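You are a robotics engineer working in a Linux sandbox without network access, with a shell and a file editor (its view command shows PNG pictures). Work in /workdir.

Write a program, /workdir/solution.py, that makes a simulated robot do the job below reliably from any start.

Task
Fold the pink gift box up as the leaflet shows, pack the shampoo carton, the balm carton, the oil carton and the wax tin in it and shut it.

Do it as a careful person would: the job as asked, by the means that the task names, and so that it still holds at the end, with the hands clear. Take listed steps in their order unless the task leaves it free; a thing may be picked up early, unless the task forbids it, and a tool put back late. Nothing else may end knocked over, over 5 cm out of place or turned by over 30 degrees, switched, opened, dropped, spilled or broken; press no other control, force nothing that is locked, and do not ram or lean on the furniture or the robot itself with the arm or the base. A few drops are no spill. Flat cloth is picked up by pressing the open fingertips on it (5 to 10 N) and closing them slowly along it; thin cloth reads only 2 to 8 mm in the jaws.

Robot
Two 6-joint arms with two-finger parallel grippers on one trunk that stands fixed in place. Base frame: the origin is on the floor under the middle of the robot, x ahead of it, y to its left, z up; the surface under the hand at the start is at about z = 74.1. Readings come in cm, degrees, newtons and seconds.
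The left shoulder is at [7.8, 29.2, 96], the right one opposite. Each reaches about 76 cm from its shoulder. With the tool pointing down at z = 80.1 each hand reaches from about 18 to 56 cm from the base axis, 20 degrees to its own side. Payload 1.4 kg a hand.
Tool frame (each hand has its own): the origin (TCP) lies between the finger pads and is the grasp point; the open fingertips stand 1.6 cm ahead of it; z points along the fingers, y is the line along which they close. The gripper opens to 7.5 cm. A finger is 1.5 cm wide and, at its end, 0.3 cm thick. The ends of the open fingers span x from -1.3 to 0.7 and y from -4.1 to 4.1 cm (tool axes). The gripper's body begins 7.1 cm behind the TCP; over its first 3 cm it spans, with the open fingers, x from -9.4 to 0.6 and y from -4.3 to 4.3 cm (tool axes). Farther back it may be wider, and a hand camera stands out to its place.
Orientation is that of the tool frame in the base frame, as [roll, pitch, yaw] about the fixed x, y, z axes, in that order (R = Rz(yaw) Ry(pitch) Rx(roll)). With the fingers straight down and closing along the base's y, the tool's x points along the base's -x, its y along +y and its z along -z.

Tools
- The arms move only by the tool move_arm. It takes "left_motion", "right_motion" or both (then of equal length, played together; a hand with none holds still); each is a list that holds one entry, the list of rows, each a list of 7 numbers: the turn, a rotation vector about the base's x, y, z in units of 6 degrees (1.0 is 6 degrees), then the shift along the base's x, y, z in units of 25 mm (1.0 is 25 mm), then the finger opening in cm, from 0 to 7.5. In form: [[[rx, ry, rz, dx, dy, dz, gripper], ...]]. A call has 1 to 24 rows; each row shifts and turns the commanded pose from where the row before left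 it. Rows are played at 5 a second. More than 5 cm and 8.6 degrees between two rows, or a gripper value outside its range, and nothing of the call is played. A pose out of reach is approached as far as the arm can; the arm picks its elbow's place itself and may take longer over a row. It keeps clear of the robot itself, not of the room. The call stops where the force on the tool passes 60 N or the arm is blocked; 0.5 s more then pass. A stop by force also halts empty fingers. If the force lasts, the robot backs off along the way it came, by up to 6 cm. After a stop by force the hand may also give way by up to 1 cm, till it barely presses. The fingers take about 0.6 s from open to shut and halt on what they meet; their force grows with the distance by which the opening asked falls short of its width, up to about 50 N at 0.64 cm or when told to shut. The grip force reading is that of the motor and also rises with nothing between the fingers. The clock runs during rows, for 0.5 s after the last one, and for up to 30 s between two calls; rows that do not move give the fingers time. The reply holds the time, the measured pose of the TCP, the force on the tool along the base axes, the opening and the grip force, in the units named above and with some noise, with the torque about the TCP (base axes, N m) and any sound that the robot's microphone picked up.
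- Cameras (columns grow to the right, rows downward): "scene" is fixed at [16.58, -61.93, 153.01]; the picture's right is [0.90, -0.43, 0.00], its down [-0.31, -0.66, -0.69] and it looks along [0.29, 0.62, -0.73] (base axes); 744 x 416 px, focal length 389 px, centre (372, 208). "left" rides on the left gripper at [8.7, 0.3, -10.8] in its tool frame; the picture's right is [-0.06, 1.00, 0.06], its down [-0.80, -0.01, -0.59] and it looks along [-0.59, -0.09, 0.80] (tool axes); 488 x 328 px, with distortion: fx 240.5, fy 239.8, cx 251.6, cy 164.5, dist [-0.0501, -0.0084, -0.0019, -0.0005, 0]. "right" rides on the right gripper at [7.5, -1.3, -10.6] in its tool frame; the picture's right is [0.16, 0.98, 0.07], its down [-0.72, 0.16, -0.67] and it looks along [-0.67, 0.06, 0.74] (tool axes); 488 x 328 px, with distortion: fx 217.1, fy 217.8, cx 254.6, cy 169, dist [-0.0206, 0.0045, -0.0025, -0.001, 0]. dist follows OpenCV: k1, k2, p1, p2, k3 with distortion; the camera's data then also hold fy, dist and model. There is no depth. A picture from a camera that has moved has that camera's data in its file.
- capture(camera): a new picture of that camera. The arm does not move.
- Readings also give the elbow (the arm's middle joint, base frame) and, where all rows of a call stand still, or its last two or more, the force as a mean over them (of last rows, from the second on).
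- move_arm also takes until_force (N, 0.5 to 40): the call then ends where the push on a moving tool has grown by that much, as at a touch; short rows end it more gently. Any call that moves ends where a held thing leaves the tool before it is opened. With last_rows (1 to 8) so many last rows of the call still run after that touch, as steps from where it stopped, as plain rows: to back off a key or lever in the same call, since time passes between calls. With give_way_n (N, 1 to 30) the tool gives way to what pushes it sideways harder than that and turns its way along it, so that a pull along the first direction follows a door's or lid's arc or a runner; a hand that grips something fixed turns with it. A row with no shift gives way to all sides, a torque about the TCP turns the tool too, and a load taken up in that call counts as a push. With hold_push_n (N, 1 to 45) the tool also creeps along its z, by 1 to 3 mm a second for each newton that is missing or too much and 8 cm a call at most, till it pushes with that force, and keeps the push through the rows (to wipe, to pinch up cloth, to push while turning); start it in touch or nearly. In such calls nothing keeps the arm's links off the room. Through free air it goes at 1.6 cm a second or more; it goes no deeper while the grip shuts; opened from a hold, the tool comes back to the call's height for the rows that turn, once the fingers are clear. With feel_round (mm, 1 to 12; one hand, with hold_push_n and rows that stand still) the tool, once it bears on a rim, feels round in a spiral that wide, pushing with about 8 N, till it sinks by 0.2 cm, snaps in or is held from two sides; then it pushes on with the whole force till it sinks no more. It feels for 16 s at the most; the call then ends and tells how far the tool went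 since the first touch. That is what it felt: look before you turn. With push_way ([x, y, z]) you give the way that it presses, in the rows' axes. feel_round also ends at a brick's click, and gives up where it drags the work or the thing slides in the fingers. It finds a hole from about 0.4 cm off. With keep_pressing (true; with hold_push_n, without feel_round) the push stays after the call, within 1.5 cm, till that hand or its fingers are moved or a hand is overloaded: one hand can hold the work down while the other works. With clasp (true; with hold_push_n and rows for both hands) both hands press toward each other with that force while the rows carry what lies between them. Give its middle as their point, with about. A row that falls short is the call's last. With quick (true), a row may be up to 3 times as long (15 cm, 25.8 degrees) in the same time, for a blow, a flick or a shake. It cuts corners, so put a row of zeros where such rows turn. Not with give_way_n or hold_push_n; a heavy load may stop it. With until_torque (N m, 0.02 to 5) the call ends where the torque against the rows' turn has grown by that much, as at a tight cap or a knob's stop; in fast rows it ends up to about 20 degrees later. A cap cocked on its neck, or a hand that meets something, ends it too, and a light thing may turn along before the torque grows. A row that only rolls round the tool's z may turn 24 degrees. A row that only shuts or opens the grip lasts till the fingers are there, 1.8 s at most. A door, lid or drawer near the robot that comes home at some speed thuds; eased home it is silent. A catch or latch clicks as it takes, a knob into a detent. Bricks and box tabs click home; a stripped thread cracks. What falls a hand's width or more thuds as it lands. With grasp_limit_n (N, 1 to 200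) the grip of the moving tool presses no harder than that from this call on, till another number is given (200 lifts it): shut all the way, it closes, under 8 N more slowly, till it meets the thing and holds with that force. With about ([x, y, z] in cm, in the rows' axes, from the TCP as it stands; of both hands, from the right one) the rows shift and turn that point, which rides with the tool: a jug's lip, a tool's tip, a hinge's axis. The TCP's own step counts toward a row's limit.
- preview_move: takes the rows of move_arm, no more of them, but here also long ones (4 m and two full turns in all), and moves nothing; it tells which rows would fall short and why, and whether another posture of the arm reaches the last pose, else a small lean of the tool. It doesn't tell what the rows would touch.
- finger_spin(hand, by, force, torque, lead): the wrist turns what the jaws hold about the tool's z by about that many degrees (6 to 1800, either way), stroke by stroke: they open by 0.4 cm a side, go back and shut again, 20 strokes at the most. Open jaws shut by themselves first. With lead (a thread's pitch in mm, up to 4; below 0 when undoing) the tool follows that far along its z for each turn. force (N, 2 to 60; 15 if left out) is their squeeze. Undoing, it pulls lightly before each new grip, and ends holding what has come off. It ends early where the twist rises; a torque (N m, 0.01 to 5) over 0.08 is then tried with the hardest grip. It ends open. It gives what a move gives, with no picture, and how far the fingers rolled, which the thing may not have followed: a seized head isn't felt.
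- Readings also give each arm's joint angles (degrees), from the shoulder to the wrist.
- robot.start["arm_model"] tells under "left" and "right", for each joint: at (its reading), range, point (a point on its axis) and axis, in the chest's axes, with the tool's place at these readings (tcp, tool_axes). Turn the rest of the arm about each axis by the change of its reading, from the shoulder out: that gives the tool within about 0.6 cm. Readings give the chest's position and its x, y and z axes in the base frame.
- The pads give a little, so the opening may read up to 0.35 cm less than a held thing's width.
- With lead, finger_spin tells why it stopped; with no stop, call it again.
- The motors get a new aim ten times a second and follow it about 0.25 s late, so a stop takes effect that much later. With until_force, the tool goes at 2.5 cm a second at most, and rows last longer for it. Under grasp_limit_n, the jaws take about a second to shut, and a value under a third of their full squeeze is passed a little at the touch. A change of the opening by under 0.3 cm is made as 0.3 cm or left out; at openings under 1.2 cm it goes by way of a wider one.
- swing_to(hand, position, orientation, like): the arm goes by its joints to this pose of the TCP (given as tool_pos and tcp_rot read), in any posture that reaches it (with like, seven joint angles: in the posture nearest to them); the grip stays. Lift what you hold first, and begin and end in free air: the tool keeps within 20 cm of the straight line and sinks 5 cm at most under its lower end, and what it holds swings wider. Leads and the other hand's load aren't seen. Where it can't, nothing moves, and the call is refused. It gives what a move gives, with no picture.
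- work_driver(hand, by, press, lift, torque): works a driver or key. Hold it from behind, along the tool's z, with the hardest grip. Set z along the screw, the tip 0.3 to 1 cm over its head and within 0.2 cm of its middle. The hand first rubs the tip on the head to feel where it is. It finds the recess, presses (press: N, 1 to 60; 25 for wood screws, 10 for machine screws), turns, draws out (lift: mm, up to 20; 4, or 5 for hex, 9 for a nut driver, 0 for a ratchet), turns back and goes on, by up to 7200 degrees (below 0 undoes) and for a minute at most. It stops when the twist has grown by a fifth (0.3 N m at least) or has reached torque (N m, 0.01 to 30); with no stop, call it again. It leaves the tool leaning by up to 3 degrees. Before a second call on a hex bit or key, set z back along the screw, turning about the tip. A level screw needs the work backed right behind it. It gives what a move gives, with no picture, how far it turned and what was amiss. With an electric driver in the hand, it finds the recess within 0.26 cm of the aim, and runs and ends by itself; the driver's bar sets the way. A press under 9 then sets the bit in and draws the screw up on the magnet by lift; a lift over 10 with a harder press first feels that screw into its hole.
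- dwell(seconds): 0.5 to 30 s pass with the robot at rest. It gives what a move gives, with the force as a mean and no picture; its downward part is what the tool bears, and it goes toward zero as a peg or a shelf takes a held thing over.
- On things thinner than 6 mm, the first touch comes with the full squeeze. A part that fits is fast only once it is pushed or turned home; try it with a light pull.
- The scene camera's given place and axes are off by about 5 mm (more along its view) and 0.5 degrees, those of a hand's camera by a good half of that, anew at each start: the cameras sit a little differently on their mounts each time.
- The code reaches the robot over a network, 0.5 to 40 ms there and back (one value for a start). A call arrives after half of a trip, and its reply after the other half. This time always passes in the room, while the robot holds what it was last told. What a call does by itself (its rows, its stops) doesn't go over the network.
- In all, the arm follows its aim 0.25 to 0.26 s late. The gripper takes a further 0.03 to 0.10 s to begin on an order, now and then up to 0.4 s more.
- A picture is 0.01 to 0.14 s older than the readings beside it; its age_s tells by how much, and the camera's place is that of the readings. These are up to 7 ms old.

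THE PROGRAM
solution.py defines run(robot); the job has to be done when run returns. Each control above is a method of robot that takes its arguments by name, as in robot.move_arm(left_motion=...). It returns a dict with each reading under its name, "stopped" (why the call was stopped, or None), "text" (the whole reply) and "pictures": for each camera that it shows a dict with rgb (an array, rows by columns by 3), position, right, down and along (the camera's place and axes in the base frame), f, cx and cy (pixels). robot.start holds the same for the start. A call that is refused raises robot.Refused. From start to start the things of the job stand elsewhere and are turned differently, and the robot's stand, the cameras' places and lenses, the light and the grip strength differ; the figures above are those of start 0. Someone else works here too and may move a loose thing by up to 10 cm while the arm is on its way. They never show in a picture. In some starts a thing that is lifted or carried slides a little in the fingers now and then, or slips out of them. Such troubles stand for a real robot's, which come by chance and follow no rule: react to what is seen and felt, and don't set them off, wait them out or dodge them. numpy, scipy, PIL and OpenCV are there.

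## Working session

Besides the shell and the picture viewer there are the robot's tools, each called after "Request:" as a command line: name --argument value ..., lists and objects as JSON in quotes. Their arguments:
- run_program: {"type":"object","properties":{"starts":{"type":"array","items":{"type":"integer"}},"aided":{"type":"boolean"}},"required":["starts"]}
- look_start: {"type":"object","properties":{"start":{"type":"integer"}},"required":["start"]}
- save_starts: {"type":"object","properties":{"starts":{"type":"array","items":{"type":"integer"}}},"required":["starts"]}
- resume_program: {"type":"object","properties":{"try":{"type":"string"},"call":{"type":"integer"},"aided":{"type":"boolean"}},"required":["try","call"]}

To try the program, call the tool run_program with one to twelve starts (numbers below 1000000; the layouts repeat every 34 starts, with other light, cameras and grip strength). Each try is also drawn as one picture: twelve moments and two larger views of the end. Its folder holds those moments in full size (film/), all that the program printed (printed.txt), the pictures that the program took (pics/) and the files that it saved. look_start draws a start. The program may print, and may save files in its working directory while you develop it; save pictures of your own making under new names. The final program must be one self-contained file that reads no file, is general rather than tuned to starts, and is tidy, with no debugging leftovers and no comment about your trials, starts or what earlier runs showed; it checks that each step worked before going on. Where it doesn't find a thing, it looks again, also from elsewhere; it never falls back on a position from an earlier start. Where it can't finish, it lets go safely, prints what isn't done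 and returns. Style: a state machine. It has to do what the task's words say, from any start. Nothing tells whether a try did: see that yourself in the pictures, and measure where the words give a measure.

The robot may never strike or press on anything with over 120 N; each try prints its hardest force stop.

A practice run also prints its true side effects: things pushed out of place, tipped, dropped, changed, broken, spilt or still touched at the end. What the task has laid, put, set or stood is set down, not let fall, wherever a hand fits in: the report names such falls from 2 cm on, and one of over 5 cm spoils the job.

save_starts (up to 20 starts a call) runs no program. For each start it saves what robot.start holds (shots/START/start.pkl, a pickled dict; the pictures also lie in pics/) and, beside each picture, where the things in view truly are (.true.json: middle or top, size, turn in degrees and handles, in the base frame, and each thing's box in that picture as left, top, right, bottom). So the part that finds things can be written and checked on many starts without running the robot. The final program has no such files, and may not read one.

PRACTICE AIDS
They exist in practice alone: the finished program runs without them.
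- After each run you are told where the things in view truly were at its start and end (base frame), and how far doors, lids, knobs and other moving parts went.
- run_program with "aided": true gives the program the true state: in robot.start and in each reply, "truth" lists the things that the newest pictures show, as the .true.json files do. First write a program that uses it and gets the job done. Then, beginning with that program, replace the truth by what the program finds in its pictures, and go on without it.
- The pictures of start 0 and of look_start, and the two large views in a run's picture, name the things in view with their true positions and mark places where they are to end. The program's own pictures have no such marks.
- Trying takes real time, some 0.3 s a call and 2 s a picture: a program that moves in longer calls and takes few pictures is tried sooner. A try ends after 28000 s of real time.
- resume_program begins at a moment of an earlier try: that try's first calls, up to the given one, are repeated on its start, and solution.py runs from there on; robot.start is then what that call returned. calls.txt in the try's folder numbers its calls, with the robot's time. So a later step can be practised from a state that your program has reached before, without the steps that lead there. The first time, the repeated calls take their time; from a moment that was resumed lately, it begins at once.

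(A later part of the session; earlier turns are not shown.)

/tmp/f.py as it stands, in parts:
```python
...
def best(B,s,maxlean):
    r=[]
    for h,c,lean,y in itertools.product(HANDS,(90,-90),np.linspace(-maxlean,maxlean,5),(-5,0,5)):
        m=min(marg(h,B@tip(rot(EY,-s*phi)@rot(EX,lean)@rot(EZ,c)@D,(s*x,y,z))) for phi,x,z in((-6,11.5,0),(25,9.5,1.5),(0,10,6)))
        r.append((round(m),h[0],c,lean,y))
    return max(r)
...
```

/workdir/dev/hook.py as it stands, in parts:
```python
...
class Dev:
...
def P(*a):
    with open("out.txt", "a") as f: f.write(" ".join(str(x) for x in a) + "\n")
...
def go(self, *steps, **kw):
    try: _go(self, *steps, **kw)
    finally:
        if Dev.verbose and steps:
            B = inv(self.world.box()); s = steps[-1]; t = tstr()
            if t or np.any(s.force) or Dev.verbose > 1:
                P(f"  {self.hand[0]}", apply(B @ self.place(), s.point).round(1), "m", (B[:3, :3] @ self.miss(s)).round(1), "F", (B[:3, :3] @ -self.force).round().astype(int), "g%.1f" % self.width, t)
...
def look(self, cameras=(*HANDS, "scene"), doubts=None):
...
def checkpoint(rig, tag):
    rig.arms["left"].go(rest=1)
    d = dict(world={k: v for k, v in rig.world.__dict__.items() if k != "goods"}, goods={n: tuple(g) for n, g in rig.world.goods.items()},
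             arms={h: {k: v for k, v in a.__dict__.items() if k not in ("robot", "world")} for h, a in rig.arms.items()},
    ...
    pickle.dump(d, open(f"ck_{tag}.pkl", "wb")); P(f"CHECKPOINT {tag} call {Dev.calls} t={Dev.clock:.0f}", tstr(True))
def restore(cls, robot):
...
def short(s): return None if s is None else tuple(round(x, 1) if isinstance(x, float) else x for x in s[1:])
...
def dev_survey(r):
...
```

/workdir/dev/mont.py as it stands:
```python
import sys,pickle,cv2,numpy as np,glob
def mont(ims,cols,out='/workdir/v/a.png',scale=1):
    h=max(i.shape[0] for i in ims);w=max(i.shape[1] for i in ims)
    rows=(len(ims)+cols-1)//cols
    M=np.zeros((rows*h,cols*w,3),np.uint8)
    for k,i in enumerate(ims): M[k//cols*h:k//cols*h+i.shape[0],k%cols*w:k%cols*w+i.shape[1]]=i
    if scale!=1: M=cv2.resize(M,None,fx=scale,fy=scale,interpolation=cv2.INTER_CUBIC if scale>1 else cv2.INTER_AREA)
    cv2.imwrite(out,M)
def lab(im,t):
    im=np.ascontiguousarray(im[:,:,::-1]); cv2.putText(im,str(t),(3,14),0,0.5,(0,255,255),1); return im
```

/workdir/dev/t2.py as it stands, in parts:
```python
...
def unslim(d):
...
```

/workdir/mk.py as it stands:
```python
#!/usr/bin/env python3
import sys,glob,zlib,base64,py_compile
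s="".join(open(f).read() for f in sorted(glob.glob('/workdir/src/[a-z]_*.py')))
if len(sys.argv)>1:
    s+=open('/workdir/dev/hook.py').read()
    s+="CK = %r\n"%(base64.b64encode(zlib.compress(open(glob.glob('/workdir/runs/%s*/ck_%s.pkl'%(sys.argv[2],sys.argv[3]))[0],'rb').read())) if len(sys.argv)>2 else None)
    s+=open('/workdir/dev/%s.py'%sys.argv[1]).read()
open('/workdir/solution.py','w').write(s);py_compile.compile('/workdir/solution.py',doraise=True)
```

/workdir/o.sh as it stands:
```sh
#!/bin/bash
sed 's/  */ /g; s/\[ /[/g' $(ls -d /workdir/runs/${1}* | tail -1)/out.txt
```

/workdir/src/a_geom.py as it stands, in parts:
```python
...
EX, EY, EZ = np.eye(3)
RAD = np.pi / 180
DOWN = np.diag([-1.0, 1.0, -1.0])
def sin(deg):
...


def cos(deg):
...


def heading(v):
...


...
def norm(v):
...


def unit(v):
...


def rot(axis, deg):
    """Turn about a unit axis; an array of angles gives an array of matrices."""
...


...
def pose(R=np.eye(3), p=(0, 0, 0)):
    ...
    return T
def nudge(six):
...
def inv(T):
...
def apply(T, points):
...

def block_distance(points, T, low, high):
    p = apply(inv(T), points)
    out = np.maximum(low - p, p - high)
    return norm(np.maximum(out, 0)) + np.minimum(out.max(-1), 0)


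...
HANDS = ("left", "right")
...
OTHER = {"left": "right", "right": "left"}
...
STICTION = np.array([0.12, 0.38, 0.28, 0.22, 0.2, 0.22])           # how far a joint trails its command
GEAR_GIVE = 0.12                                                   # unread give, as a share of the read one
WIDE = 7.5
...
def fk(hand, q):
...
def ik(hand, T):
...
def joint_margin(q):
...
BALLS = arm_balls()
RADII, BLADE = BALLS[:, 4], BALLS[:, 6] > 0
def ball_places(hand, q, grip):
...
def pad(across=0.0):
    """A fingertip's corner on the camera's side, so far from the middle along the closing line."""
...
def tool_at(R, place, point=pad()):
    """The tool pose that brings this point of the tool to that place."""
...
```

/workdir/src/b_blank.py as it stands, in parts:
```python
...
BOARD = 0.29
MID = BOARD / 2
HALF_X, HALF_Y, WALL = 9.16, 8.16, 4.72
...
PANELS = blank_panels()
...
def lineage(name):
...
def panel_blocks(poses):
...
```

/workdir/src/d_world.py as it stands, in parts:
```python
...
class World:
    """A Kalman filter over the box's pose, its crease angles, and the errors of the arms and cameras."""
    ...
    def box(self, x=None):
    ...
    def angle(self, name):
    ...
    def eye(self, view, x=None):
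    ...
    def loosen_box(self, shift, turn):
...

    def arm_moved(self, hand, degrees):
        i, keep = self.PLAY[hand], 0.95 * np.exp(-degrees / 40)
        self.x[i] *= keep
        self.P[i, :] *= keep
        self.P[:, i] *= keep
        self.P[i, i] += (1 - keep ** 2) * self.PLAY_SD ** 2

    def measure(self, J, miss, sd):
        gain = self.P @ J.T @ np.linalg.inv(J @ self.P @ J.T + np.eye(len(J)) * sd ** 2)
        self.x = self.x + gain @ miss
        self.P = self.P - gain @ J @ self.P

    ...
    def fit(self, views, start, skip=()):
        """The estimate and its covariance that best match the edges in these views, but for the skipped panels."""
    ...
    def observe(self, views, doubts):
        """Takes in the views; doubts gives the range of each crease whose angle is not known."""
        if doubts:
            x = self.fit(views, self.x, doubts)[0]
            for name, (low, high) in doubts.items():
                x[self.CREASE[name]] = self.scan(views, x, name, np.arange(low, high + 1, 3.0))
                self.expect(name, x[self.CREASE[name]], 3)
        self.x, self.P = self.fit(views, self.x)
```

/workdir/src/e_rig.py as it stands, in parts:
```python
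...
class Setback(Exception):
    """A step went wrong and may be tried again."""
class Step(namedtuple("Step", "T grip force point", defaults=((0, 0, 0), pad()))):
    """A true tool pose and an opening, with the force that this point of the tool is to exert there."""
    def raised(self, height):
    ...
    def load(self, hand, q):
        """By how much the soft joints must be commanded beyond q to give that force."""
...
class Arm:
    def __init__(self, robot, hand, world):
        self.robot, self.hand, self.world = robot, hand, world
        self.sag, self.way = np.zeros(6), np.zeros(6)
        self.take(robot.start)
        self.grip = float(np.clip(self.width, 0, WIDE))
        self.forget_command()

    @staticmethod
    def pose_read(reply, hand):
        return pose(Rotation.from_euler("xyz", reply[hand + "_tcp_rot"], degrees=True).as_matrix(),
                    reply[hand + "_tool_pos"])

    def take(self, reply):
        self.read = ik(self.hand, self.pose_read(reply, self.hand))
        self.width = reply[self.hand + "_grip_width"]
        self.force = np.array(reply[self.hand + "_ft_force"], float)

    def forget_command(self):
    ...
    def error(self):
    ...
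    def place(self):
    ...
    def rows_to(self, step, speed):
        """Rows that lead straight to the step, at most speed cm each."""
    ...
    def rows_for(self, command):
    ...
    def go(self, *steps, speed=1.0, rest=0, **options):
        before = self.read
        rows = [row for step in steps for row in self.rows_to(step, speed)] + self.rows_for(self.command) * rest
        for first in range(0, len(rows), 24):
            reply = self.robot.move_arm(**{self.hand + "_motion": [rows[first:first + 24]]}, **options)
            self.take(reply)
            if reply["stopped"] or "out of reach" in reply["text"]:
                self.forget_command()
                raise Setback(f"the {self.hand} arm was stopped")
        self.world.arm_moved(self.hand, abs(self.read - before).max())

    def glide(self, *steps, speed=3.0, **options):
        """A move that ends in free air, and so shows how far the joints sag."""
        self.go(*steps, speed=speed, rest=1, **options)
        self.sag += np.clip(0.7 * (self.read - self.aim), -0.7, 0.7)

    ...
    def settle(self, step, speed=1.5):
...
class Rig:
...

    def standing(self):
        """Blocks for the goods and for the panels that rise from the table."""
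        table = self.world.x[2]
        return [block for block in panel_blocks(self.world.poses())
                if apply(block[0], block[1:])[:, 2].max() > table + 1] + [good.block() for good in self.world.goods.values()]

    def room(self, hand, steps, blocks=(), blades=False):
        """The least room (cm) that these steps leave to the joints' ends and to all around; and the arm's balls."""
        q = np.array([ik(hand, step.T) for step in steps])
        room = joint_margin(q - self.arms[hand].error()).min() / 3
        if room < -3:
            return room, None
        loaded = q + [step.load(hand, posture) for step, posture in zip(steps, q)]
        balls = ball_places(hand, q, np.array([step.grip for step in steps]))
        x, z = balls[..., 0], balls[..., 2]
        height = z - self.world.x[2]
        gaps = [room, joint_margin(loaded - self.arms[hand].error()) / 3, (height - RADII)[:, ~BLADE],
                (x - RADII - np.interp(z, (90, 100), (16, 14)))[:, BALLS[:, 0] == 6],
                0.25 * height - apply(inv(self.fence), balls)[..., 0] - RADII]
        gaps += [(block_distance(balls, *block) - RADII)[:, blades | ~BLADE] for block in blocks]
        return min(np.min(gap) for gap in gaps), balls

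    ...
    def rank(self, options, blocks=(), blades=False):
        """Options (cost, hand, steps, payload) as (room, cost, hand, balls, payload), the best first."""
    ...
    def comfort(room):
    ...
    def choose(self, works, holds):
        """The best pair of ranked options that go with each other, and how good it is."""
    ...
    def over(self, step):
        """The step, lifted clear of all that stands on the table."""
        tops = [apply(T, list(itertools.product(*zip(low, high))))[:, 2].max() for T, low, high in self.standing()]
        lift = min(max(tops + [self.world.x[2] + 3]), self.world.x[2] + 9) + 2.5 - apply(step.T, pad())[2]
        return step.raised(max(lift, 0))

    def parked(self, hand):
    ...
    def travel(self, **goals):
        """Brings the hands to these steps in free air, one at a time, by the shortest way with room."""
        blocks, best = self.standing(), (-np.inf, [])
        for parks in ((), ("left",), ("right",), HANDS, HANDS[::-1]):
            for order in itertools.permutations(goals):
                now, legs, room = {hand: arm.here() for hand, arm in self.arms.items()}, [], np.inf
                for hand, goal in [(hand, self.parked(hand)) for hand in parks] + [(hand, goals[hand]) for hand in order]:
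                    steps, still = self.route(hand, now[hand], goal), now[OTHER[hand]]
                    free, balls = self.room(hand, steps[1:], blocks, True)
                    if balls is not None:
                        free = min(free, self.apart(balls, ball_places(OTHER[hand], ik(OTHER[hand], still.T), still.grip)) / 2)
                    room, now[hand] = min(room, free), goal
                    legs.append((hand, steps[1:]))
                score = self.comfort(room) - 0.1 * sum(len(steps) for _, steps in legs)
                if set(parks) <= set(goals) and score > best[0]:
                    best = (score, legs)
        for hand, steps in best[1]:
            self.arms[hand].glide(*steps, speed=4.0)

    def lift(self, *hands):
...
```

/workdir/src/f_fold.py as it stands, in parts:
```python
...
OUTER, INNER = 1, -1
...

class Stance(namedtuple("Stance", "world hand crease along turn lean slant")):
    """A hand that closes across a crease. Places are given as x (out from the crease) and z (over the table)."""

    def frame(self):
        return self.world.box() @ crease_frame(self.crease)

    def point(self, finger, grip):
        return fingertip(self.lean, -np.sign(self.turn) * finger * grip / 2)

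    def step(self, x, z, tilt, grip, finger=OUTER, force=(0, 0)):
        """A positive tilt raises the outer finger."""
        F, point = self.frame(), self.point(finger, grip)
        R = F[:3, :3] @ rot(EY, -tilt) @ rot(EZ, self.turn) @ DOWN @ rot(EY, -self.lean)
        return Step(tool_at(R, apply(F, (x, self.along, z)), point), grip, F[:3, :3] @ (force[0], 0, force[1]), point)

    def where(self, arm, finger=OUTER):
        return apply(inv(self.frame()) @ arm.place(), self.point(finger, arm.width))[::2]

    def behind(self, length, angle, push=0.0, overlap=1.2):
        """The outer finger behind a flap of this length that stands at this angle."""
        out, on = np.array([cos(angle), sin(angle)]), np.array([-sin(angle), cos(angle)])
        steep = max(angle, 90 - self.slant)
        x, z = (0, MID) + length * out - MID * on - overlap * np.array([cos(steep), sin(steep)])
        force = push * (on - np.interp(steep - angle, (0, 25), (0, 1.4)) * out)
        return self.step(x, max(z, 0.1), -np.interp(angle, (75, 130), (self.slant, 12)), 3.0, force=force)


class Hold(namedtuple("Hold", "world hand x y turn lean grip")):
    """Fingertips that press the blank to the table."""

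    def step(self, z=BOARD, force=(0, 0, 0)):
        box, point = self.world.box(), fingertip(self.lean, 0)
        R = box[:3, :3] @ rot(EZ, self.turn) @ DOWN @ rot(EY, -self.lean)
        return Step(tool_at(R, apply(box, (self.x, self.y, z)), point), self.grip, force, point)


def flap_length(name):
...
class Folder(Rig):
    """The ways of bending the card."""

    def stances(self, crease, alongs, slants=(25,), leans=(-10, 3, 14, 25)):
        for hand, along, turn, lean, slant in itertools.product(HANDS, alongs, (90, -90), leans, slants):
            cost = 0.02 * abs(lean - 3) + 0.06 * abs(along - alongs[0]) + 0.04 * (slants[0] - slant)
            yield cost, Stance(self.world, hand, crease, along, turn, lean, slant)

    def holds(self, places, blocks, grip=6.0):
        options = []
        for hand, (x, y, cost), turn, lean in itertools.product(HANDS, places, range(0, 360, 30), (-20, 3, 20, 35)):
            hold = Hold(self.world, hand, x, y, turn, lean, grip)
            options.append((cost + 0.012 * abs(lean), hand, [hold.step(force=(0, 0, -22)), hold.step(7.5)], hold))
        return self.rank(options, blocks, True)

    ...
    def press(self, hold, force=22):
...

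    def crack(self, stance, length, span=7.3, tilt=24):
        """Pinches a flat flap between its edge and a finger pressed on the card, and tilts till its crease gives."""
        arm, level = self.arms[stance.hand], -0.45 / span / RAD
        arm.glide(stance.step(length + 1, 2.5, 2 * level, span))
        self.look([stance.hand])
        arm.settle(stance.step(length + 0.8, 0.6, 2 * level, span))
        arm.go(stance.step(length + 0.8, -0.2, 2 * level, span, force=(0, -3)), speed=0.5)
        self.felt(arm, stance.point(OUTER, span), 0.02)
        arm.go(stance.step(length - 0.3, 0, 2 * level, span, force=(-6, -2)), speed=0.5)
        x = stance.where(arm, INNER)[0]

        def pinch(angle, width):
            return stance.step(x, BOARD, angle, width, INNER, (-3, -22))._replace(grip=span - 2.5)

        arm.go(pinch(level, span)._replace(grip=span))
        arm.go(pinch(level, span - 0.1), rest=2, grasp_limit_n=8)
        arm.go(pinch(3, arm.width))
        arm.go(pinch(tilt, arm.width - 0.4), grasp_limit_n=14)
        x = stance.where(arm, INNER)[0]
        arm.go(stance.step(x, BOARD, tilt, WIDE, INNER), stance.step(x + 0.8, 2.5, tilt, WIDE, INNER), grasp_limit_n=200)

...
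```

```bash
cd /workdir; ./o.sh | grep -v "stops so far" | cut -c1-150
python3 - <<'E'
exec(open('/workdir/dev/t2.py').read())
S=pickle.load(open(sorted(glob.glob('/workdir/runs/*/give.pkl'))[-1],'rb'))
A=[];b=[]
for h,rows in S:
    E=[]
    for q in rows[:4]:
        W=World(q['mounts']);W.x,W.P=q['x'].copy(),q['P'].copy(); i=W.PLAY[h]; W.P[i,i]+=1.5
        v=unslim(q['view']);v.bend=v.bend*0.3;x,_=W.fit([v],W.x)
        T=W.box()@inv(W.box(x))@W.eye(v,x)@inv(W.mounts[h]@nudge(W.x[W.MOUNT[h]]))
        E.append((ik(h,T)-q['read']-q['err'],q['read']-q['cmd'],apply(T,pad())-apply(fk(h,q['read']+q['err']),pad())))
    for k in range(1,len(E)): A.append(E[k][1]-E[0][1]);b.append(E[k][0]-E[0][0])
    print(h[0],A[-1].round(1),b[-1].round(1),E[0][2],E[-1][2])
A=np.array(A);b=np.array(b);print((A*b).sum(0)/(A*A).sum(0))
E
```

```text
 r [-2.8 -33.6 17.4] m [-0. -0.1 0. ] F [-1 0 0] g7.5 box=39.6,-3.4,-9,t0
left 0 0 0 miss [-0.2 -0. -0.1] z [0.21 0.19 0.14 0.1 0.06 -0.31 -0.34] F [9. 13. 19. 26. 29. 34. 37.] 
 lag [-0.1 8.6 3.8 -9.4 5.4 -0.3] 7.0 6 [-0.1 0.8 0.4 -0.1 0.4 -0. ]
left -40 25 0 miss [-0.1 0.1 0. ] z [0.34 0.27 0.17 -0.34 -0.46 -0.51 -0.54] F [6. 14. 21. 25. 31. 36. 39.] 
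 lag [-0. 11.2 6.4 12. 0.6 0.2] 16.3 30 [0.1 0.9 0.3 1.3 0.5 -0.1]
 >> stopped in row 2 (left hand): the arm was blocked (hand on something outside); the commanded pose is now the measured one
blocked at 36 [0. 8.3 2.32 -27.37 -0.6 -0. ]
left -40 -20 0 miss [0.1 0.1 0. ] z [0.52 0.42 0.35 0.27 0.24 -0.03] F [7. 14. 20. 28. 33. 37.] box=39.5,-3.3,-9,t0
 lag [0. 8.5 2.3 -26.4 -0.6 0.1] 11.4 16 [0. 0.8 -0.1 -0.6 -0.1 0.2]
left -40 0 25 miss [0.8 -1. -0.5] z [0.51 0.41 0.36 0.28 0.16 -0.1 -0.21] F [8. 16. 22. 29. 33. 35. 42.] 
 lag [-0.4 7.2 3.2 -8.8 -15.5 5.4] 8.3 16 [-0. 1.2 -0.2 0.2 -0.7 0.4]
left -40 0 -25 miss [0.1 -0.1 -0.2] z [0.31 0.21 0.16 0.13 0.06 -0.26 -0.3 ] F [8. 16. 23. 28. 32. 35. 40.] box=39.4,-3.3,-9,t0
 lag [0.2 7.1 3.1 -10.1 14.9 -6.4] 8.2 16 [-0. 1.3 -0.6 0.5 0.6 -0.7]
left 30 20 20 miss [0.1 0.2 -0.1] z [0.47 0.39 0.29 0.22 0.17 -0.3 -0.34] F [7. 14. 22. 25. 30. 34. 38.] 
 lag [-1.8 5.7 8.5 -15. -12.1 2.2] 8.6 13 [-0. 1.8 -1. 1.1 -0.7 0.2]
right 0 0 0 miss [-0. -0.1 -0. ] z [-0.07 -0.22 -0.33 -0.45 -0.53 -0.68 -1.07] F [5. 11. 19. 24. 27. 31. 32.] 
 lag [-0.2 7.7 3.3 -7.7 5.5 -0.5] 6.4 6 [0.1 1.6 0.1 -0.4 0.3 0.1]
right -40 25 0 miss [-0.1 0.1 -0. ] z [0.03 -0.14 -0.37 -0.68 -1.13 -1.29 -1.4 ] F [8. 12. 18. 23. 26. 31. 31.] 
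 lag [-0.4 9.8 5.7 14.5 1.9 -0.4] 16.3 30 [-0.1 1.8 0.7 -0.4 -0.6 0.1]
right -40 -20 0 miss [-0.1 -0.2 -0.3] z [0.25 -0.02 -0.19 -0.31 -0.44 -0.55 -0.65] F [5. 12. 18. 24. 27. 32. 35.] box=39.2,-3.5,-9,t0
 lag [-0.2 8.7 1.3 -27.5 -0.7 -0.2] 11.3 17 [0.2 0.7 0.3 -1.9 0.2 0.3]
right -40 0 25 miss [0. 0.1 0.1] z [-0.02 -0.22 -0.35 -0.5 -0.61 -0.68 -1.06] F [6. 12. 19. 26. 29. 34. 35.] 
 lag [-0.1 8. 2.6 -14.7 13.4 -4.4] 8.5 15 [0.1 1.3 0.3 -1.1 0.8 -0.2]
right -40 0 -25 miss [-0.2 -0.1 0.1] z [0.27 0.07 -0.09 -0.2 -0.27 -0.43 -0.84] F [6. 12. 19. 26. 30. 33. 36.] 
 lag [-0.2 8.2 2.8 -13.4 -14.1 3.7] 8.1 15 [-0.1 1.4 0.4 -1.4 -0.8 0.2]
 >> right hand out of reach, approached as far as the arm can: row 1 (row 1: the arm would meet the robot's body; short by 0.3 cm and 1.0 degrees)
blocked at 28 [0. 7.56 4.98 15.64 2.7 -2.63]
right 30 20 20 miss [-0. -0. -0.] z [0.18 -0.05 -0.31 -0.87] F [6. 12. 20. 23.] 
 lag [-0.7 6.7 4. 13. 2.4 -3.1] 13.1 24 [0.3 1.4 0.3 0.3 -0.2 0. ]
END call 294 t=235 box=37.3,-5.0,-12,t0
l [-0.1 -4.7 -2.3  4.8 -3.   0. ] [ 0.1 -0.1 -0.   0.  -0.3 -0. ] [0.02 0.01 0.13] [ 0.   -0.13  0.22]
l [-0.  -5.4 -3.1 -7.2 -0.5 -0.1] [ 0.  -0.6 -0.5 -0.7 -0.1  0.1] [ 0.16 -0.09  0.03] [ 0.9  -0.61  0.68]
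l [ 0.1 -4.5 -1.6 15.9  0.3  0.2] [ 0.  -0.1 -0.2  0.7  0.2 -0. ] [0.   0.06 0.26] [-0.07  0.17  0.49]
l [ 0.  -4.3 -2.1  8.   7.9 -2.2] [ 0.  -0.2 -0.1  0.2  0.5 -0.2] [ 0.04 -0.02 -0.07] [0.2  0.04 0.15]
l [-0.1 -4.3 -2.2  9.1 -7.5  2.2] [ 0.1 -0.3  0.   0.2 -0.3  0.2] [0.05 0.01 0.34] [-0.02 -0.15  0.56]
l [ 0.1 -5.3 -2.7  8.2  4.4 -1.9] [-0.2 -0.2 -0.   0.1  0.2 -0.2] [ 0.12 -0.08 -0.11] [0.28 0.07 0.09]
r [ 0.1 -4.1 -2.6  4.8 -3.1  0.1] [-0.  -0.6 -0.1  0.5 -0.1 -0. ] [0.1  0.   0.35] [0.13 0.06 0.73]
r [ 0.1 -5.3 -3.1 -7.9 -0.9  0.1] [-0.1 -0.8 -0.4 -0.2  0.2 -0.1] [0.12 0.01 0.31] [0.79 0.2  0.99]
r [ 0.  -4.  -1.6 15.4  0.4  0.2] [ 0.  -0.6  0.1  0.9 -0.1 -0.1] [0.13 0.05 0.33] [-0.05 -0.04  0.86]
r [ 0.2 -4.1 -1.8  8.2 -7.2  2.3] [-0.2 -0.6 -0.   0.5 -0.5  0.1] [ 0.13 -0.05  0.45] [ 0.15 -0.01  0.91]
r [ 0.2 -4.1 -2.   7.3  7.8 -2.1] [-0.1 -0.5 -0.1  0.8  0.5 -0.2] [ 0.05 -0.2   0.15] [ 0.18 -0.42  0.61]
r [  0.2  -4.4  -3.5 -11.5  -2.2   2.1] [-0.2 -1.3 -0.4 -0.2  0.2 -0.1] [0.26 0.01 0.24] [1.16 0.26 1.26]
[-0.89  0.1   0.05  0.05  0.07  0.06]
```

```bash
cd /workdir; cat > dev/ed.py <<'E'
def ed(f,*pairs):
    f='/workdir/'+f; s=open(f).read()
    for a,b in zip(pairs[::2],pairs[1::2]):
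        if isinstance(a,tuple):
            i=s.index(a[0]); j=s.index(a[1],i+1) if a[1] else len(s); s=s[:i]+b+s[j:]
        else:
            assert s.count(a)==1,(a,s.count(a)); s=s.replace(a,b)
    open(f,'w').write(s)
E
python3 - <<'E'
exec(open('dev/ed.py').read())
ed('src/a_geom.py',"GEAR_GIVE = 0.12","GEAR_GIVE = 0.07")
ed('src/d_world.py',("    def arm_moved","    def measure"),'''    def arm_moved(self, hand, degrees, load):
        i, keep = self.PLAY[hand], 0.95 * np.exp(-degrees / 40)
        self.x[i] *= keep
        self.P[i, :] *= keep
        self.P[:, i] *= keep
        self.P[i, i] += (1 - keep ** 2) * (self.PLAY_SD + 0.06 * abs(load)) ** 2

''')
ed('src/e_rig.py',("        before = self.read\n","    def glide"),'''        read, load = self.read, self.load
        rows = [row for step in steps for row in self.rows_to(step, speed)] + self.rows_for(self.command) * rest
        for first in range(0, len(rows), 24):
            reply = self.robot.move_arm(**{self.hand + "_motion": [rows[first:first + 24]]}, **options)
            self.take(reply)
            self.world.arm_moved(self.hand, max(abs(self.read - read) + 8 * abs(self.load - load)), self.load)
            if reply["stopped"] or "out of reach" in reply["text"]:
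                self.forget_command()
                raise Setback(f"the {self.hand} arm was stopped")

''',("        loaded = q + [step.load","    @staticmethod\n    def apart"),'''        loads = np.array([step.load(hand, posture) for step, posture in zip(steps, q)])
        grips, pressing = np.array([step.grip for step in steps]), abs(loads).max(1) > 3
        balls = ball_places(hand, q, grips)
        swept = np.concatenate([balls, ball_places(hand, (q + loads)[pressing], grips[pressing])])
        height = balls[..., 2] - self.world.x[2]
        gaps = [room, joint_margin(q + loads - self.arms[hand].error()) / 3, (25 - abs(loads)) / 2,
                (swept[..., 0] - RADII - np.interp(swept[..., 2], (90, 100), (16, 14)))[:, BALLS[:, 0] == 6],
                (height - RADII)[:, ~BLADE], 0.25 * height - apply(inv(self.fence), balls)[..., 0] - RADII]
        gaps += [(block_distance(balls, *block) - RADII)[:, blades | ~BLADE] + 1 for block in blocks]
        return min(np.min(gap) for gap in gaps), swept

''')
ed('src/f_fold.py',("    def behind(","class Hold"),'''    def pinch(self, x, tilt, width, press, squeeze=0.0):
        """The inner finger presses on the card at x, and the jaws are told to shut to less than this width."""
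        return self.step(x, BOARD, tilt, width, INNER, (0, -press))._replace(grip=width - squeeze)

    def bend(self, x, radius, angle, press):
        """A pinch whose outer fingertip is behind a flap at this angle, so far from its crease."""
        across = behind(radius, angle) - (x, BOARD)
        step = self.pinch(x, heading(across), norm(across), press)
        return step._replace(point=self.point(np.interp(angle, (110, 160), (-1, 0)), step.grip))


def behind(radius, angle):
    """The place on the outer face of a flap at this angle, so far from its crease."""
    return np.array([radius * cos(angle) + MID * sin(angle), MID + radius * sin(angle) - MID * cos(angle)])


''','''"world hand crease along turn lean slant"''','''"world hand crease along turn lean"''',
("    def stances(","    def holds("),'''    def stances(self, crease, alongs, leans=(-12, -3, 4, 12, 19, 26)):
        for hand, along, turn, lean in itertools.product(HANDS, alongs, (90, -90), leans):
            yield 0.02 * abs(lean - 4) + 0.06 * abs(along - alongs[0]), Stance(self.world, hand, crease, along, turn, lean)

''',("    def crack(",None),'''    def best(self, options, blocks=(), blades=False):
        ranked = self.rank(options, blocks, blades)
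        return (self.comfort(ranked[0][0]) - ranked[0][1], ranked[0][4]) if ranked else (-np.inf, None)

    def shifts(self):
        """Shifts of the box that keep it near its first place, on the table and off the goods."""
        points = np.vstack([apply(T, np.linspace(low, high, 2)) for T, low, high in panel_blocks(self.world.poses())])
        for nearer, aside in itertools.product((0, 2, 4, 6), (0, -4, 4)):
            shift = apply(self.fence, (-17.9 - nearer, aside, 0)) - self.world.x[:3]
            if all(block_distance(points + shift, *good.block()).min() > 2 for good in self.world.goods.values()):
                yield shift[:2]

    def arrange(self, plan):
        """The best plan, after drawing the box to a better place if the hands can't work where it is."""
        for _ in range(3):
            home, here = self.world.x[:2].copy(), plan()
            if here[0] > -2.5:
                break
            gains = []
            for shift in list(self.shifts()):
                self.world.x[:2] = home + shift
                gains.append((plan()[0] - 0.1 * norm(shift), *shift))
            self.world.x[:2] = home
            if not gains or max(gains)[0] < here[0] + 1:
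                break
            self.drag(np.append(max(gains)[1:], 0))
        else:
            here = plan()
        if here[1] is None:
            raise Setback("the hands have no room for the next step")
        return here[1:]

    def drag(self, shift):
        hold = self.holds([(x, 0, 0.1 * abs(x)) for x in (0, -3, 3)], self.standing())[0][4]
        arm = self.arms[hold.hand]
        self.alone(hold.hand, hold.step())
        self.press(hold, 14)
        pull = hold.step(force=4.5 * unit(shift) - 14 * EZ)
        moved = pull._replace(T=pose(p=shift) @ pull.T)
        start = arm.place()[:2, 3]
        arm.go(pull, moved, moved._replace(force=-14 * EZ), speed=0.6)
        self.world.x[:2] += arm.place()[:2, 3] - start
        self.world.loosen_box(0.8, 4)
        arm.go(moved.raised(0))
        self.lift(hold.hand)
        self.look()

    def alone(self, hand, step):
        """Brings one hand over the step, with the other out of the way."""
        self.travel(**{OTHER[hand]: self.parked(OTHER[hand]), hand: self.over(step)})

    def crack(self, stance, length, span=6.9, tilt=22, press=28):
        """Pinches a flat flap between its edge and a finger pressed on the card, and tilts till its crease gives."""
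        arm, level, gape = self.arms[stance.hand], -2.2 - BOARD / span / RAD, span + 0.6
        arm.glide(stance.step(length - span, 2.5, level, gape, INNER))
        self.look([stance.hand])
        arm.settle(stance.step(length - span, 1.1, level, gape, INNER))
        arm.go(stance.pinch(length - span, level, gape, 0), stance.pinch(length - span, level, gape, press))
        arm.go(stance.pinch(length - span, level, span, press, 0.9), rest=2, grasp_limit_n=0.38 * press)
        x, width = stance.where(arm, INNER)[0], arm.width
        arm.go(stance.pinch(x, 1, width, press, 0.7))
        arm.go(stance.pinch(x, 1, width, press, 1.1), rest=3, grasp_limit_n=0.55 * press)
        arm.go(stance.pinch(x, 11, width - 0.1, press, 1.0), speed=0.1)
        arm.go(stance.pinch(x, tilt, width - 0.4, press, 1.0), speed=0.5)
        arm.go(stance.pinch(x, tilt, WIDE, press), grasp_limit_n=200)
        self.let_go(stance, x, tilt)

    def let_go(self, stance, x, tilt):
        self.arms[stance.hand].glide(stance.pinch(x, tilt, WIDE, 0), stance.step(x + 0.3, 2.5, tilt / 2, WIDE, INNER), speed=1.5)
        self.world.loosen_box(0.5, 2)

    def ratchet(self, stance, length, top, press=24):
        """Takes a flap whose edge is off the table as far over as one pinch can."""
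        arm, start = self.arms[stance.hand], self.world.angle(stance.crease)
        edge = behind(length, start)
        x = max(max(edge[0], 0.3) + 0.5 - WIDE, -length - 0.8)
        level = np.interp(edge[1], (1, 2, 4), (-4, -1, 5))
        radius = min(length - 1.2, 0.15 - 0.5 * x)

        def on_edge(angle, tilt):
            return (behind(length, angle) - (x, BOARD)) @ (cos(tilt), sin(tilt))

        arm.settle(stance.step(x, 1.1, level, WIDE, INNER))
        arm.go(stance.pinch(x, level, WIDE, 0), stance.pinch(x, level, WIDE, press))
        if start < 70:
            arm.go(stance.pinch(x, level, 6.9, press, 0.8), rest=2, grasp_limit_n=0.45 * press)
            for tilt in (14, 28):
                width = arm.width - 0.6
                arm.go(stance.pinch(x, tilt, width, press, min(1.2, width - on_edge(110, 28))), speed=0.5)
            while on_edge(105, 28) < arm.width < width - 0.5:
                width = arm.width - 0.5
                arm.go(stance.pinch(x, 28, width, press, 0.8), speed=0.5, rest=1)
        if start >= 70 or arm.width < on_edge(100, 28):
            path = [stance.bend(x, radius, angle, press) for angle in np.linspace(100, top if radius > 1.9 else 120, 6)]
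            arm.go(*path, speed=0.5, rest=1, grasp_limit_n=0.7 * press)
            arm.go(*path[::-1], speed=0.5)
        arm.go(stance.pinch(x, 20, WIDE, press), speed=0.5, grasp_limit_n=200)
        self.let_go(stance, x, 20)

    def flap_stance(self, name, alongs):
        length = flap_length(name)

        def plan():
            return self.best([(cost, s.hand, [
                s.step(length - 6.9, 7, 0, WIDE, INNER), s.pinch(length - 6.9, -4.5, WIDE, 28),
                s.pinch(length - 6.9, 28, 6, 26), s.pinch(-length - 0.8, 28, 5, 24),
                s.bend(-length - 0.8, length - 1.2, 170, 24)], s) for cost, s in self.stances(name, alongs)],
                self.standing(but=name), True)

        return self.arrange(plan)[0]
''')
ed('src/e_rig.py',("    def standing(","    def room("),'''    def standing(self, but=None):
        """Blocks for the goods and for the panels that rise from the table, but for one and what it carries."""
        poses = {name: T for name, T in self.world.poses().items() if but not in lineage(name)}
        blocks = [block for block in panel_blocks(poses) if top_of(block) > self.world.x[2] + 1]
        return blocks + [good.block() for name, good in self.world.goods.items() if name != but]

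''',"[apply(T, list(itertools.product(*zip(low, high))))[:, 2].max() for T, low, high in self.standing()]","[top_of(block) for block in self.standing()]",
'''        for hand, steps in best[1]:
            self.arms[hand].glide(*steps, speed=4.0)''','''        for hand, steps in best[1]:
            if len(steps) > 1 or not np.allclose(steps[0].T, self.arms[hand].place(), atol=0.05, rtol=0.02):
                self.arms[hand].glide(*steps, speed=4.0)''')
ed('src/a_geom.py',"def block_distance",'''def corners_of(block):
    return apply(block[0], list(itertools.product(*zip(*block[1:]))))


def top_of(block):
    return corners_of(block)[:, 2].max()


def block_distance''')
ed('dev/hook.py',"if t or np.any(s.force) or Dev.verbose > 1:","if t or Dev.verbose > 1:")
E
cat > dev/x1.py <<'E'
def flap(r, name, top, alongs, n=6):
    W = r.world; L = flap_length(name)
    st = r.flap_stance(name, alongs); P(name, short(st))
    r.alone(st.hand, st.step(L - 6.9, 0, 0, WIDE, INNER)); r.look()
    for i in range(n):
        if W.angle(name) < 6: r.crack(st, L)
        else: r.ratchet(st, L, top)
        r.look([st.hand, "scene"], doubts={name: (0, 120)})
    r.lift(st.hand)
def main(robot):
    r = Folder(robot); dev_survey(r); checkpoint(r, "seen")
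    flap(r, "side-", 165, (0, -3, 3, -6, 6)); checkpoint(r, "s1")
    flap(r, "side+", 165, (0, -3, 3, -6, 6)); checkpoint(r, "s2")
E
./mk.py x1
```

```text
(no output)
```

Request:
run_program --starts '[14]' --aided true

```text
start 14: the program ran to its end; ended at 211 s after 181 calls; force stops 0; side effects: none; picture: runs/027_start14/film.png
truly, at the start (base frame, cm): pink gift box middle [39.6, -3.4, 74.2], turned -9.0 degrees; shampoo carton middle [37.3, -35.5, 75.2], turned -90.0 degrees; pink gift box inside top [39.6, -3.3, 74.4], turned -9.0 degrees; balm carton middle [54.0, 34.3, 75.1], turned 18.0 degrees; oil carton middle [52.1, -31.5, 75.1], turned -6.0 degrees; wax tin middle [44.3, 46.0, 75.2], turned -179.0 degrees; pink gift box left lid wing middle [32.6, 18.8, 74.2], turned to 0.0 degrees (shut 90.0, open 0.0); pink gift box lid middle [42.9, 16.8, 74.2], turned to 0.0 degrees (shut 90.0, open 0.0); pink gift box left back ear middle [29.9, 8.8, 74.2], turned to 0.0 degrees (shut 90.0, open 0.0); pink gift box lid flap middle [44.4, 26.3, 74.2], turned to 0.0 degrees (shut 90.0, open 0.0); pink gift box back wall middle [41.3, 7.0, 74.2], turned to -0.0 degrees (shut 90.0, open 0.0); pink gift box left front ear middle [26.5, -12.2, 74.2], turned to -0.0 degrees (shut 90.0, open 0.0); pink gift box wall top middle [37.5, -16.5, 74.2], turned to -0.0 degrees (shut 90.0, open 0.0); pink gift box right lid wing middle [53.3, 15.5, 74.2], turned to 0.0 degrees (shut 90.0, open 0.0); pink gift box front wall middle [37.9, -13.8, 74.2], turned to -0.0 degrees (shut 90.0, open 0.0); pink gift box inner wall middle [37.0, -19.1, 74.2], turned to 0.0 degrees (shut 90.0, open 0.0)
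truly, at the end (base frame, cm): pink gift box middle [39.2, -3.4, 74.2], turned -10.0 degrees; pink gift box inside top [39.3, -3.2, 74.4], turned -10.0 degrees; balm carton middle [54.0, 34.3, 75.1], turned 18.0 degrees; oil carton middle [52.1, -31.5, 75.1], turned -6.0 degrees; wax tin middle [44.3, 46.0, 75.2], turned -179.0 degrees; pink gift box right side middle [48.5, -4.9, 76.6], turned to 84.0 degrees (shut 90.0, open 0.0); pink gift box right back ear middle [50.8, 5.2, 76.5], turned to -13.0 degrees (shut 90.0, open 0.0); pink gift box right front ear middle [47.4, -15.6, 76.5], turned to -12.7 degrees (shut 90.0, open 0.0); pink gift box back wall middle [41.0, 7.0, 74.2], turned to 0.0 degrees (shut 90.0, open 0.0); pink gift box front wall middle [37.5, -13.7, 74.2], turned to 0.0 degrees (shut 90.0, open 0.0); pink gift box wall top middle [37.0, -16.4, 74.2], turned to -0.0 degrees (shut 90.0, open 0.0); pink gift box left side middle [29.1, -1.7, 76.3], turned to 61.5 degrees (shut 90.0, open 0.0); pink gift box inner wall middle [36.6, -19.0, 74.2], turned to -0.0 degrees (shut 90.0, open 0.0); pink gift box left back ear middle [30.8, 8.7, 76.3], turned to 0.0 degrees (shut 90.0, open 0.0); pink gift box left front ear middle [27.3, -12.2, 76.3], turned to -0.0 degrees (shut 90.0, open 0.0); pink gift box right lid wing middle [53.1, 15.4, 74.2], turned to 0.2 degrees (shut 90.0, open 0.0)
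truly, parts that move: pink gift box left lid wing turns from 90 (shut) to 0 (open) degrees: 0 at the start, 0 to 0 on the way, 0 at the end; pink gift box lid turns from 90 (shut) to 0 (open) degrees: 0 at the start, 0 to 0 on the way, -0 at the end; pink gift box left back ear turns from 90 (shut) to 0 (open) degrees: 0 at the start, 0 to 0 on the way, 0 at the end; pink gift box lid flap turns from 90 (shut) to 0 (open) degrees: 0 at the start, 0 to 0 on the way, 0 at the end; pink gift box back wall turns from 90 (shut) to 0 (open) degrees: -0 at the start, -0 to 0.3 on the way, 0 at the end; pink gift box left front ear turns from 90 (shut) to 0 (open) degrees: -0 at the start, -0 to -0 on the way, -0 at the end; pink gift box wall top turns from 90 (shut) to 0 (open) degrees: -0 at the start, -0 to -0 on the way, -0 at the end; pink gift box right lid wing turns from 90 (shut) to 0 (open) degrees: 0 at the start, 0 to 0.3 on the way, 0.2 at the end
```

```bash
cd /workdir; ./o.sh | cut -c1-150
```

```text
 r [-2.8 -33.6 17.4] m [-0. -0.1 0. ] F [0 0 0] g7.5 box=39.6,-3.4,-9,t0
CHECKPOINT seen call 25 t=27 box=39.6,-3.4,-9,t0
side- ('right', 'side-', 0, -90, -3)
 r [-7.1 0.6 -0.1] m [0.3 0.6 -0.4] F [0 1 -25] g6.3 box=39.5,-3.4,-9,t0
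 look#9 c44 rs sup 0.93 [-0.4 -0.9 -0. -1.4] s-:1/0
 r [-7.3 0.1 -0.1] m [-0.3 0.1 -0.4] F [-1 -1 -28] g6.9 box=39.4,-3.4,-9,t0
 r [-7.2 0.3 -0. ] m [0.1 0.3 -0.3] F [1 -1 -24] g6.8 s-=4
 r [-7.1 0.1 -0.1] m [0.1 0.1 -0.4] F [3 1 -24] g6.7 s-=18
 r [-7.1 -0.1 -0.1] m [0.2 -0.1 -0.4] F [1 1 -27] g6.5 s-=35
 r [-7.1 -0. -0.1] m [0.1 -0. -0.4] F [0 0 -25] g7.4 s-=13
 look#11 c57 rs sup 0.95 [-0.4 -1. 0. -1.6] s-:13/13
 r [-7.1 0. -0.1] m [-0.2 0. -0.4] F [2 1 -22] g6.4 s-=38
 r [-7.1 -0.2 -0.1] m [-0.3 -0.2 -0.4] F [1 2 -23] g5.8 s-=60
 r [-7.1 0.1 -0.1] m [-0.3 0.1 -0.3] F [-1 -2 -22] g7.4 s-=27
 look#12 c68 rs sup 0.96 [-0.5 -1. 0. -1.7] s-:28/27
 r [-6.6 0.2 -0. ] m [-0.2 0.2 -0.3] F [2 0 -21] g6.2 s-=52
 r [-6.5 -0.1 -0.1] m [-0.1 -0.1 -0.4] F [1 3 -20] g5.4 s-=76
 r [-6.7 0.2 -0. ] m [-0.3 0.2 -0.3] F [0 0 -22] g7.4 s-=36
 look#13 c79 rs sup 0.96 [-0.5 -1. 0. -1.8] s-:36/36
 r [-6.2 0.3 0. ] m [-0.2 0.3 -0.2] F [0 -1 -21] g6.8 s-=37
 r [-6.2 0. -0. ] m [-0.2 0. -0.3] F [1 1 -23] g6.0 s-=60
 r [-6. -0.2 -0.1] m [0. -0.2 -0.4] F [-2 -3 -22] g5.0 s-=84
 r [-6.4 0.1 0. ] m [-0.4 0.1 -0.3] F [-1 -1 -24] g7.4 s-=41
 look#14 c88 rs sup 0.95 [-0.6 -1. 0. -1.8] s-:41/41
 r [-5.9 0.2 0. ] m [-0.1 0.2 -0.3] F [0 0 -21] g6.9 s-=42
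 r [-6. 0.1 -0. ] m [-0.2 0.1 -0.3] F [1 2 -23] g5.9 s-=66
 r [-5.4 -0.3 -0.2] m [0.4 -0.3 -0.5] F [2 1 -18] g4.3 s-=98
 r [-5.5 -0.2 -0.2] m [0.3 -0.2 -0.5] F [1 1 -22] g2.9 s-=114
 r [-5.9 -0.2 -0. ] m [-0. -0.2 -0.3] F [-1 0 -21] g3.5 s-=108
 r [-6.3 0.1 -0. ] m [-0.5 0.1 -0.3] F [-1 -1 -22] g7.4 s-=62
 look#15 c101 rs sup 0.96 [-0.6 -1. 0. -1.8] s-:63/62
CHECKPOINT s1 call 103 t=116 s-=62 box=39.4,-3.4,-9,t0
side+ ('right', 'side+', 0, 90, 12)
 r [7.9 -0.3 0.2] m [0.9 -0.3 -0.1] F [1 0 -27] g6.9 box=39.5,-3.4,-9,t0
 r [7.5 -0.4 -0.1] m [-0.4 -0.4 -0.3] F [-1 -2 -26] g6.8 s+=3
 r [7.1 -0.1 -0.2] m [-0.8 -0.1 -0.5] F [-1 -2 -26] g6.8 s+=16
 r [6.9 0.1 -0.1] m [-1. 0.1 -0.4] F [-1 -1 -24] g6.6 s+=32
 r [6.9 -0.1 -0.3] m [-1. -0.1 -0.6] F [0 0 -28] g7.4 s+=11
 look#18 c120 rs sup 0.92 [-0.7 -1.1 0.3 -2.1] s+:1/11
 r [7.3 -0. 1.4] m [0.4 -0. 0.3] F [2 2 0] g7.5 s+=9
 r [7.3 0.1 1. ] m [0.4 0.1 -0.1] F [-3 -2 -1] g7.5 s+=5 box=39.5,-3.4,-9,t1
 r [7.4 -0.1 0.2] m [0.5 -0.1 -0.1] F [6 1 -25] g7.5 s+=9 box=39.5,-3.4,-9,t0
 r [6.5 0.1 -0. ] m [-0.3 0.1 -0.3] F [-3 -1 -22] g7.0 s+=34
 r [6.4 0.2 -0. ] m [-0.4 0.2 -0.3] F [-1 -1 -22] g6.1 s+=55 box=39.3,-3.4,-10,t0
 r [6.6 0.2 -0.1] m [-0.2 0.2 -0.3] F [0 0 -23] g7.4 s+=25
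 look#19 c131 rs sup 0.91 [-0.8 -1.1 0.4 -1.2] s+:1/25
 r [6.4 0. 1.2] m [-0.1 0. 0.1] F [-1 -1 0] g7.5 box=39.2,-3.4,-10,t0
 r [6.3 -0.1 0.7] m [-0.2 -0.1 -0.4] F [0 0 0] g7.5 s+=24
 r [6.5 0.2 0.1] m [-0. 0.2 -0.2] F [-2 -1 -22] g7.4 s+=25
 r [6. 0.4 0.2] m [-0.5 0.4 -0.1] F [1 -1 -22] g6.8 s+=50
 r [5.7 0.4 -0. ] m [-0.8 0.4 -0.3] F [-1 -3 -20] g5.6 s+=75
 r [6.6 0.5 0.2] m [0.1 0.5 -0.1] F [-2 0 -17] g5.3 s+=74
 r [6.7 0.4 0.1] m [0.2 0.4 -0.2] F [0 -1 -20] g7.4 s+=38
 look#20 c143 rs sup 0.96 [-0.7 -1.1 0.4 -1.3] s+:42/38
 r [6. 0.1 0.1] m [0.2 0.1 -0.2] F [0 -1 -22] g7.1 s+=39
 r [5.7 0.2 0. ] m [-0.1 0.2 -0.3] F [1 0 -22] g6.4 s+=61
 r [5.3 0.3 -0.1] m [-0.5 0.3 -0.4] F [2 0 -21] g4.6 s+=94
 r [5.4 0.3 -0.1] m [-0.4 0.3 -0.4] F [-1 -1 -21] g3.5 s+=108
 r [5.9 0.4 0.2] m [-0.1 0.4 -0.2] F [-2 -1 -22] g3.1 s+=115
 r [5.6 0.4 0. ] m [-0.2 0.4 -0.2] F [0 -2 -23] g3.6 s+=107
 r [5.9 0.2 0.1] m [0.1 0.2 -0.2] F [0 0 -22] g7.4 s+=62
 look#21 c157 rs sup 0.95 [-0.7 -1.1 0.4 -1.3] s+:64/62
 r [4.2 0.2 0.1] m [-0.2 0.2 -0.2] F [-1 -1 -21] g6.3 s+=74
 r [4. 0.2 -0. ] m [-0.4 0.2 -0.3] F [-1 -1 -22] g5.1 s+=97
 r [4.3 0.4 0.2] m [-0.1 0.4 -0.1] F [-1 -1 -23] g5.0 s+=107
 r [5.9 0.2 1. ] m [0.3 0.2 0.3] F [2 1 -24] g2.5 be+=-18 s+=144 fe+=-18
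 r [4.2 0.3 0. ] m [-0.1 0.3 -0.3] F [1 0 -22] g5.0 be+=-8 s+=107 fe+=-8
 r [4.5 0.2 0.1] m [0.1 0.2 -0.2] F [0 1 -22] g7.4 s+=78
 look#22 c169 rs sup 0.95 [-0.7 -1.1 0.4 -1.3] be+:0/-8 s+:80/78 fe+:0/-8
 r [5.2 0.1 1. ] m [0.3 0.1 0.3] F [2 0 -23] g2.9 be+=-29 s+=148 fe+=-28
 r [3.3 0.2 0. ] m [-0.3 0.2 -0.3] F [1 0 -24] g5.8 be+=-13 s+=108 fe+=-13
 r [3.5 0.1 0.1] m [-0.1 0.1 -0.2] F [1 0 -22] g7.4 s+=84
 look#23 c179 rs sup 0.97 [-0.8 -1.1 0.4 -1.2] be+:-8/-13 s+:86/84 fe+:-8/-13
CHECKPOINT s2 call 181 t=211 s-=62 be+=-13 s+=84 fe+=-13 box=39.2,-3.4,-10,t0
END call 181 t=211 s-=62 be+=-13 s+=84 fe+=-13 box=39.2,-3.4,-10,t0
```

```bash
cd /workdir; python3 - <<'E'
exec(open('dev/ed.py').read())
ed('src/f_fold.py',"class Hold(",'''class Astride(namedtuple("Astride", "world hand ear turn skew lean")):
    """A hand astride a side wall at an ear. Places are given from the ear's crease: inward, and along the wall."""

    def step(self, inward, along, outside=1.6, force=(0, 0)):
        """The inner finger's leading edge at that place, and the other finger so far outside the wall."""
        box, signs = self.world.box(), -np.sign(PANELS[self.ear].crease) * (1, 1, 0)
        R = rot(EZ, self.turn + self.skew) @ DOWN @ rot(EY, -self.lean)
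        fin_leads = R[1, 0] * signs[1] < 0
        lead = 1 + 2.7 * np.tan(RAD * (42 - self.lean)) if fin_leads else 2.7 * np.tan(RAD * self.lean)
        grip = max(inward + outside, 0.3)
        point = pad(np.sign(R[0, 1]) * signs[0] * grip / 2)
        place = signs * (inward - HALF_X, along - 7.82, 0) - rot(EZ, self.skew) @ EY * signs[1] * lead + 2 * EZ
        return Step(box @ tool_at(R, place, point), grip, box[:3, :3] @ (signs * (*force, 0)), point)

    def swing(self, angle, push=0.0, outside=1.6):
        """The inner finger behind the ear at this angle."""
        return self.step(3.1 * sin(angle) - MID * cos(angle), -3.1 * cos(angle) - MID * sin(angle), outside,
                         (push * cos(angle), push * sin(angle)))


class Hold(''')
open('src/f_fold.py','a').write('''
    def ear_stance(self, name):
        end = np.sign(PANELS[name].crease[1])
        places = [(x, -end * y, 0.05 * abs(x) + 0.05 * y) for x in (0, -4, 4) for y in (3, 10.5, 16)]

        def plan():
            options = []
            for hand, turn, skew, lean in itertools.product(HANDS, (90, -90), (0, -12, 12), (0, 12, 24)):
                s = Astride(self.world, hand, name, turn, skew, lean)
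                steps = [s.swing(-30).raised(5), s.swing(-30), s.swing(90, 2), s.swing(170)]
                options.append((0.1 * abs(skew) + 0.02 * abs(lean - 15), hand, steps, s))
            return self.choose(self.rank(options, self.standing()), self.holds(places, self.standing()))

        return self.arrange(plan)

    def turn_ear(self, stance, top):
        """Swings an ear in, and pinches it toward its side wall up to the top angle."""
        arm, start = self.arms[stance.hand], self.world.angle(stance.ear) - 32
        arm.glide(stance.swing(start).raised(4))
        self.look([stance.hand])
        arm.settle(stance.swing(start))
        arm.go(*[stance.swing(angle, 1.5) for angle in np.linspace(start, 135, 8)], speed=0.6)
        arm.go(stance.swing(145, 0, 0.1), stance.swing(top, 0, 0.1), speed=0.3, rest=2, grasp_limit_n=12)
        arm.go(stance.swing(145, 0, 0.1), *[stance.swing(angle) for angle in (125, 100, 70)], speed=0.6, grasp_limit_n=200)
''')
s=open('dev/x1.py').read()
open('dev/xl.py','w').write(s[:s.index("def main")].replace("n=6)","goal, n=8)").replace("        if W.angle(name) < 6","        if W.angle(name) >= goal: break\n        if W.angle(name) < 6")+'''
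def ear(r, name, top):
    st, hold = r.ear_stance(name); P(name, short(st), short(hold))
    r.travel(**{hold.hand: r.over(hold.step()), st.hand: r.over(st.swing(r.world.angle(name) - 32))}); r.look()
    r.press(hold, 15); r.turn_ear(st, top); r.lift(st.hand, hold.hand); r.look(doubts={name: (-20, 130)})
''')
ed('mk.py',"s+=open('/workdir/dev/hook.py').read()","s+=open('/workdir/dev/hook.py').read()+open('/workdir/dev/xl.py').read()")
ed('src/d_world.py',"        if doubts:\n","        creases = [i for i in self.CREASE.values() if abs(self.x[i]) > 3]\n        self.P[creases, creases] += 4\n        if doubts:\n")
E
cat > dev/x1.py <<'E'
def main(robot):
    r = restore(Folder, robot)
    Dev.verbose = 1
    flap(r, "side+", 165, (0, -3, 3, -6, 6), 89, 2)
    flap(r, "side-", 165, (0, -3, 3, -6, 6), 89, 4); checkpoint(r, "s2")
    for n in ("front ear-", "front ear+", "back ear-", "back ear+"): ear(r, n, 165)
    checkpoint(r, "ears")
E
./mk.py x1 027 s2
```

```text
(no output)
```

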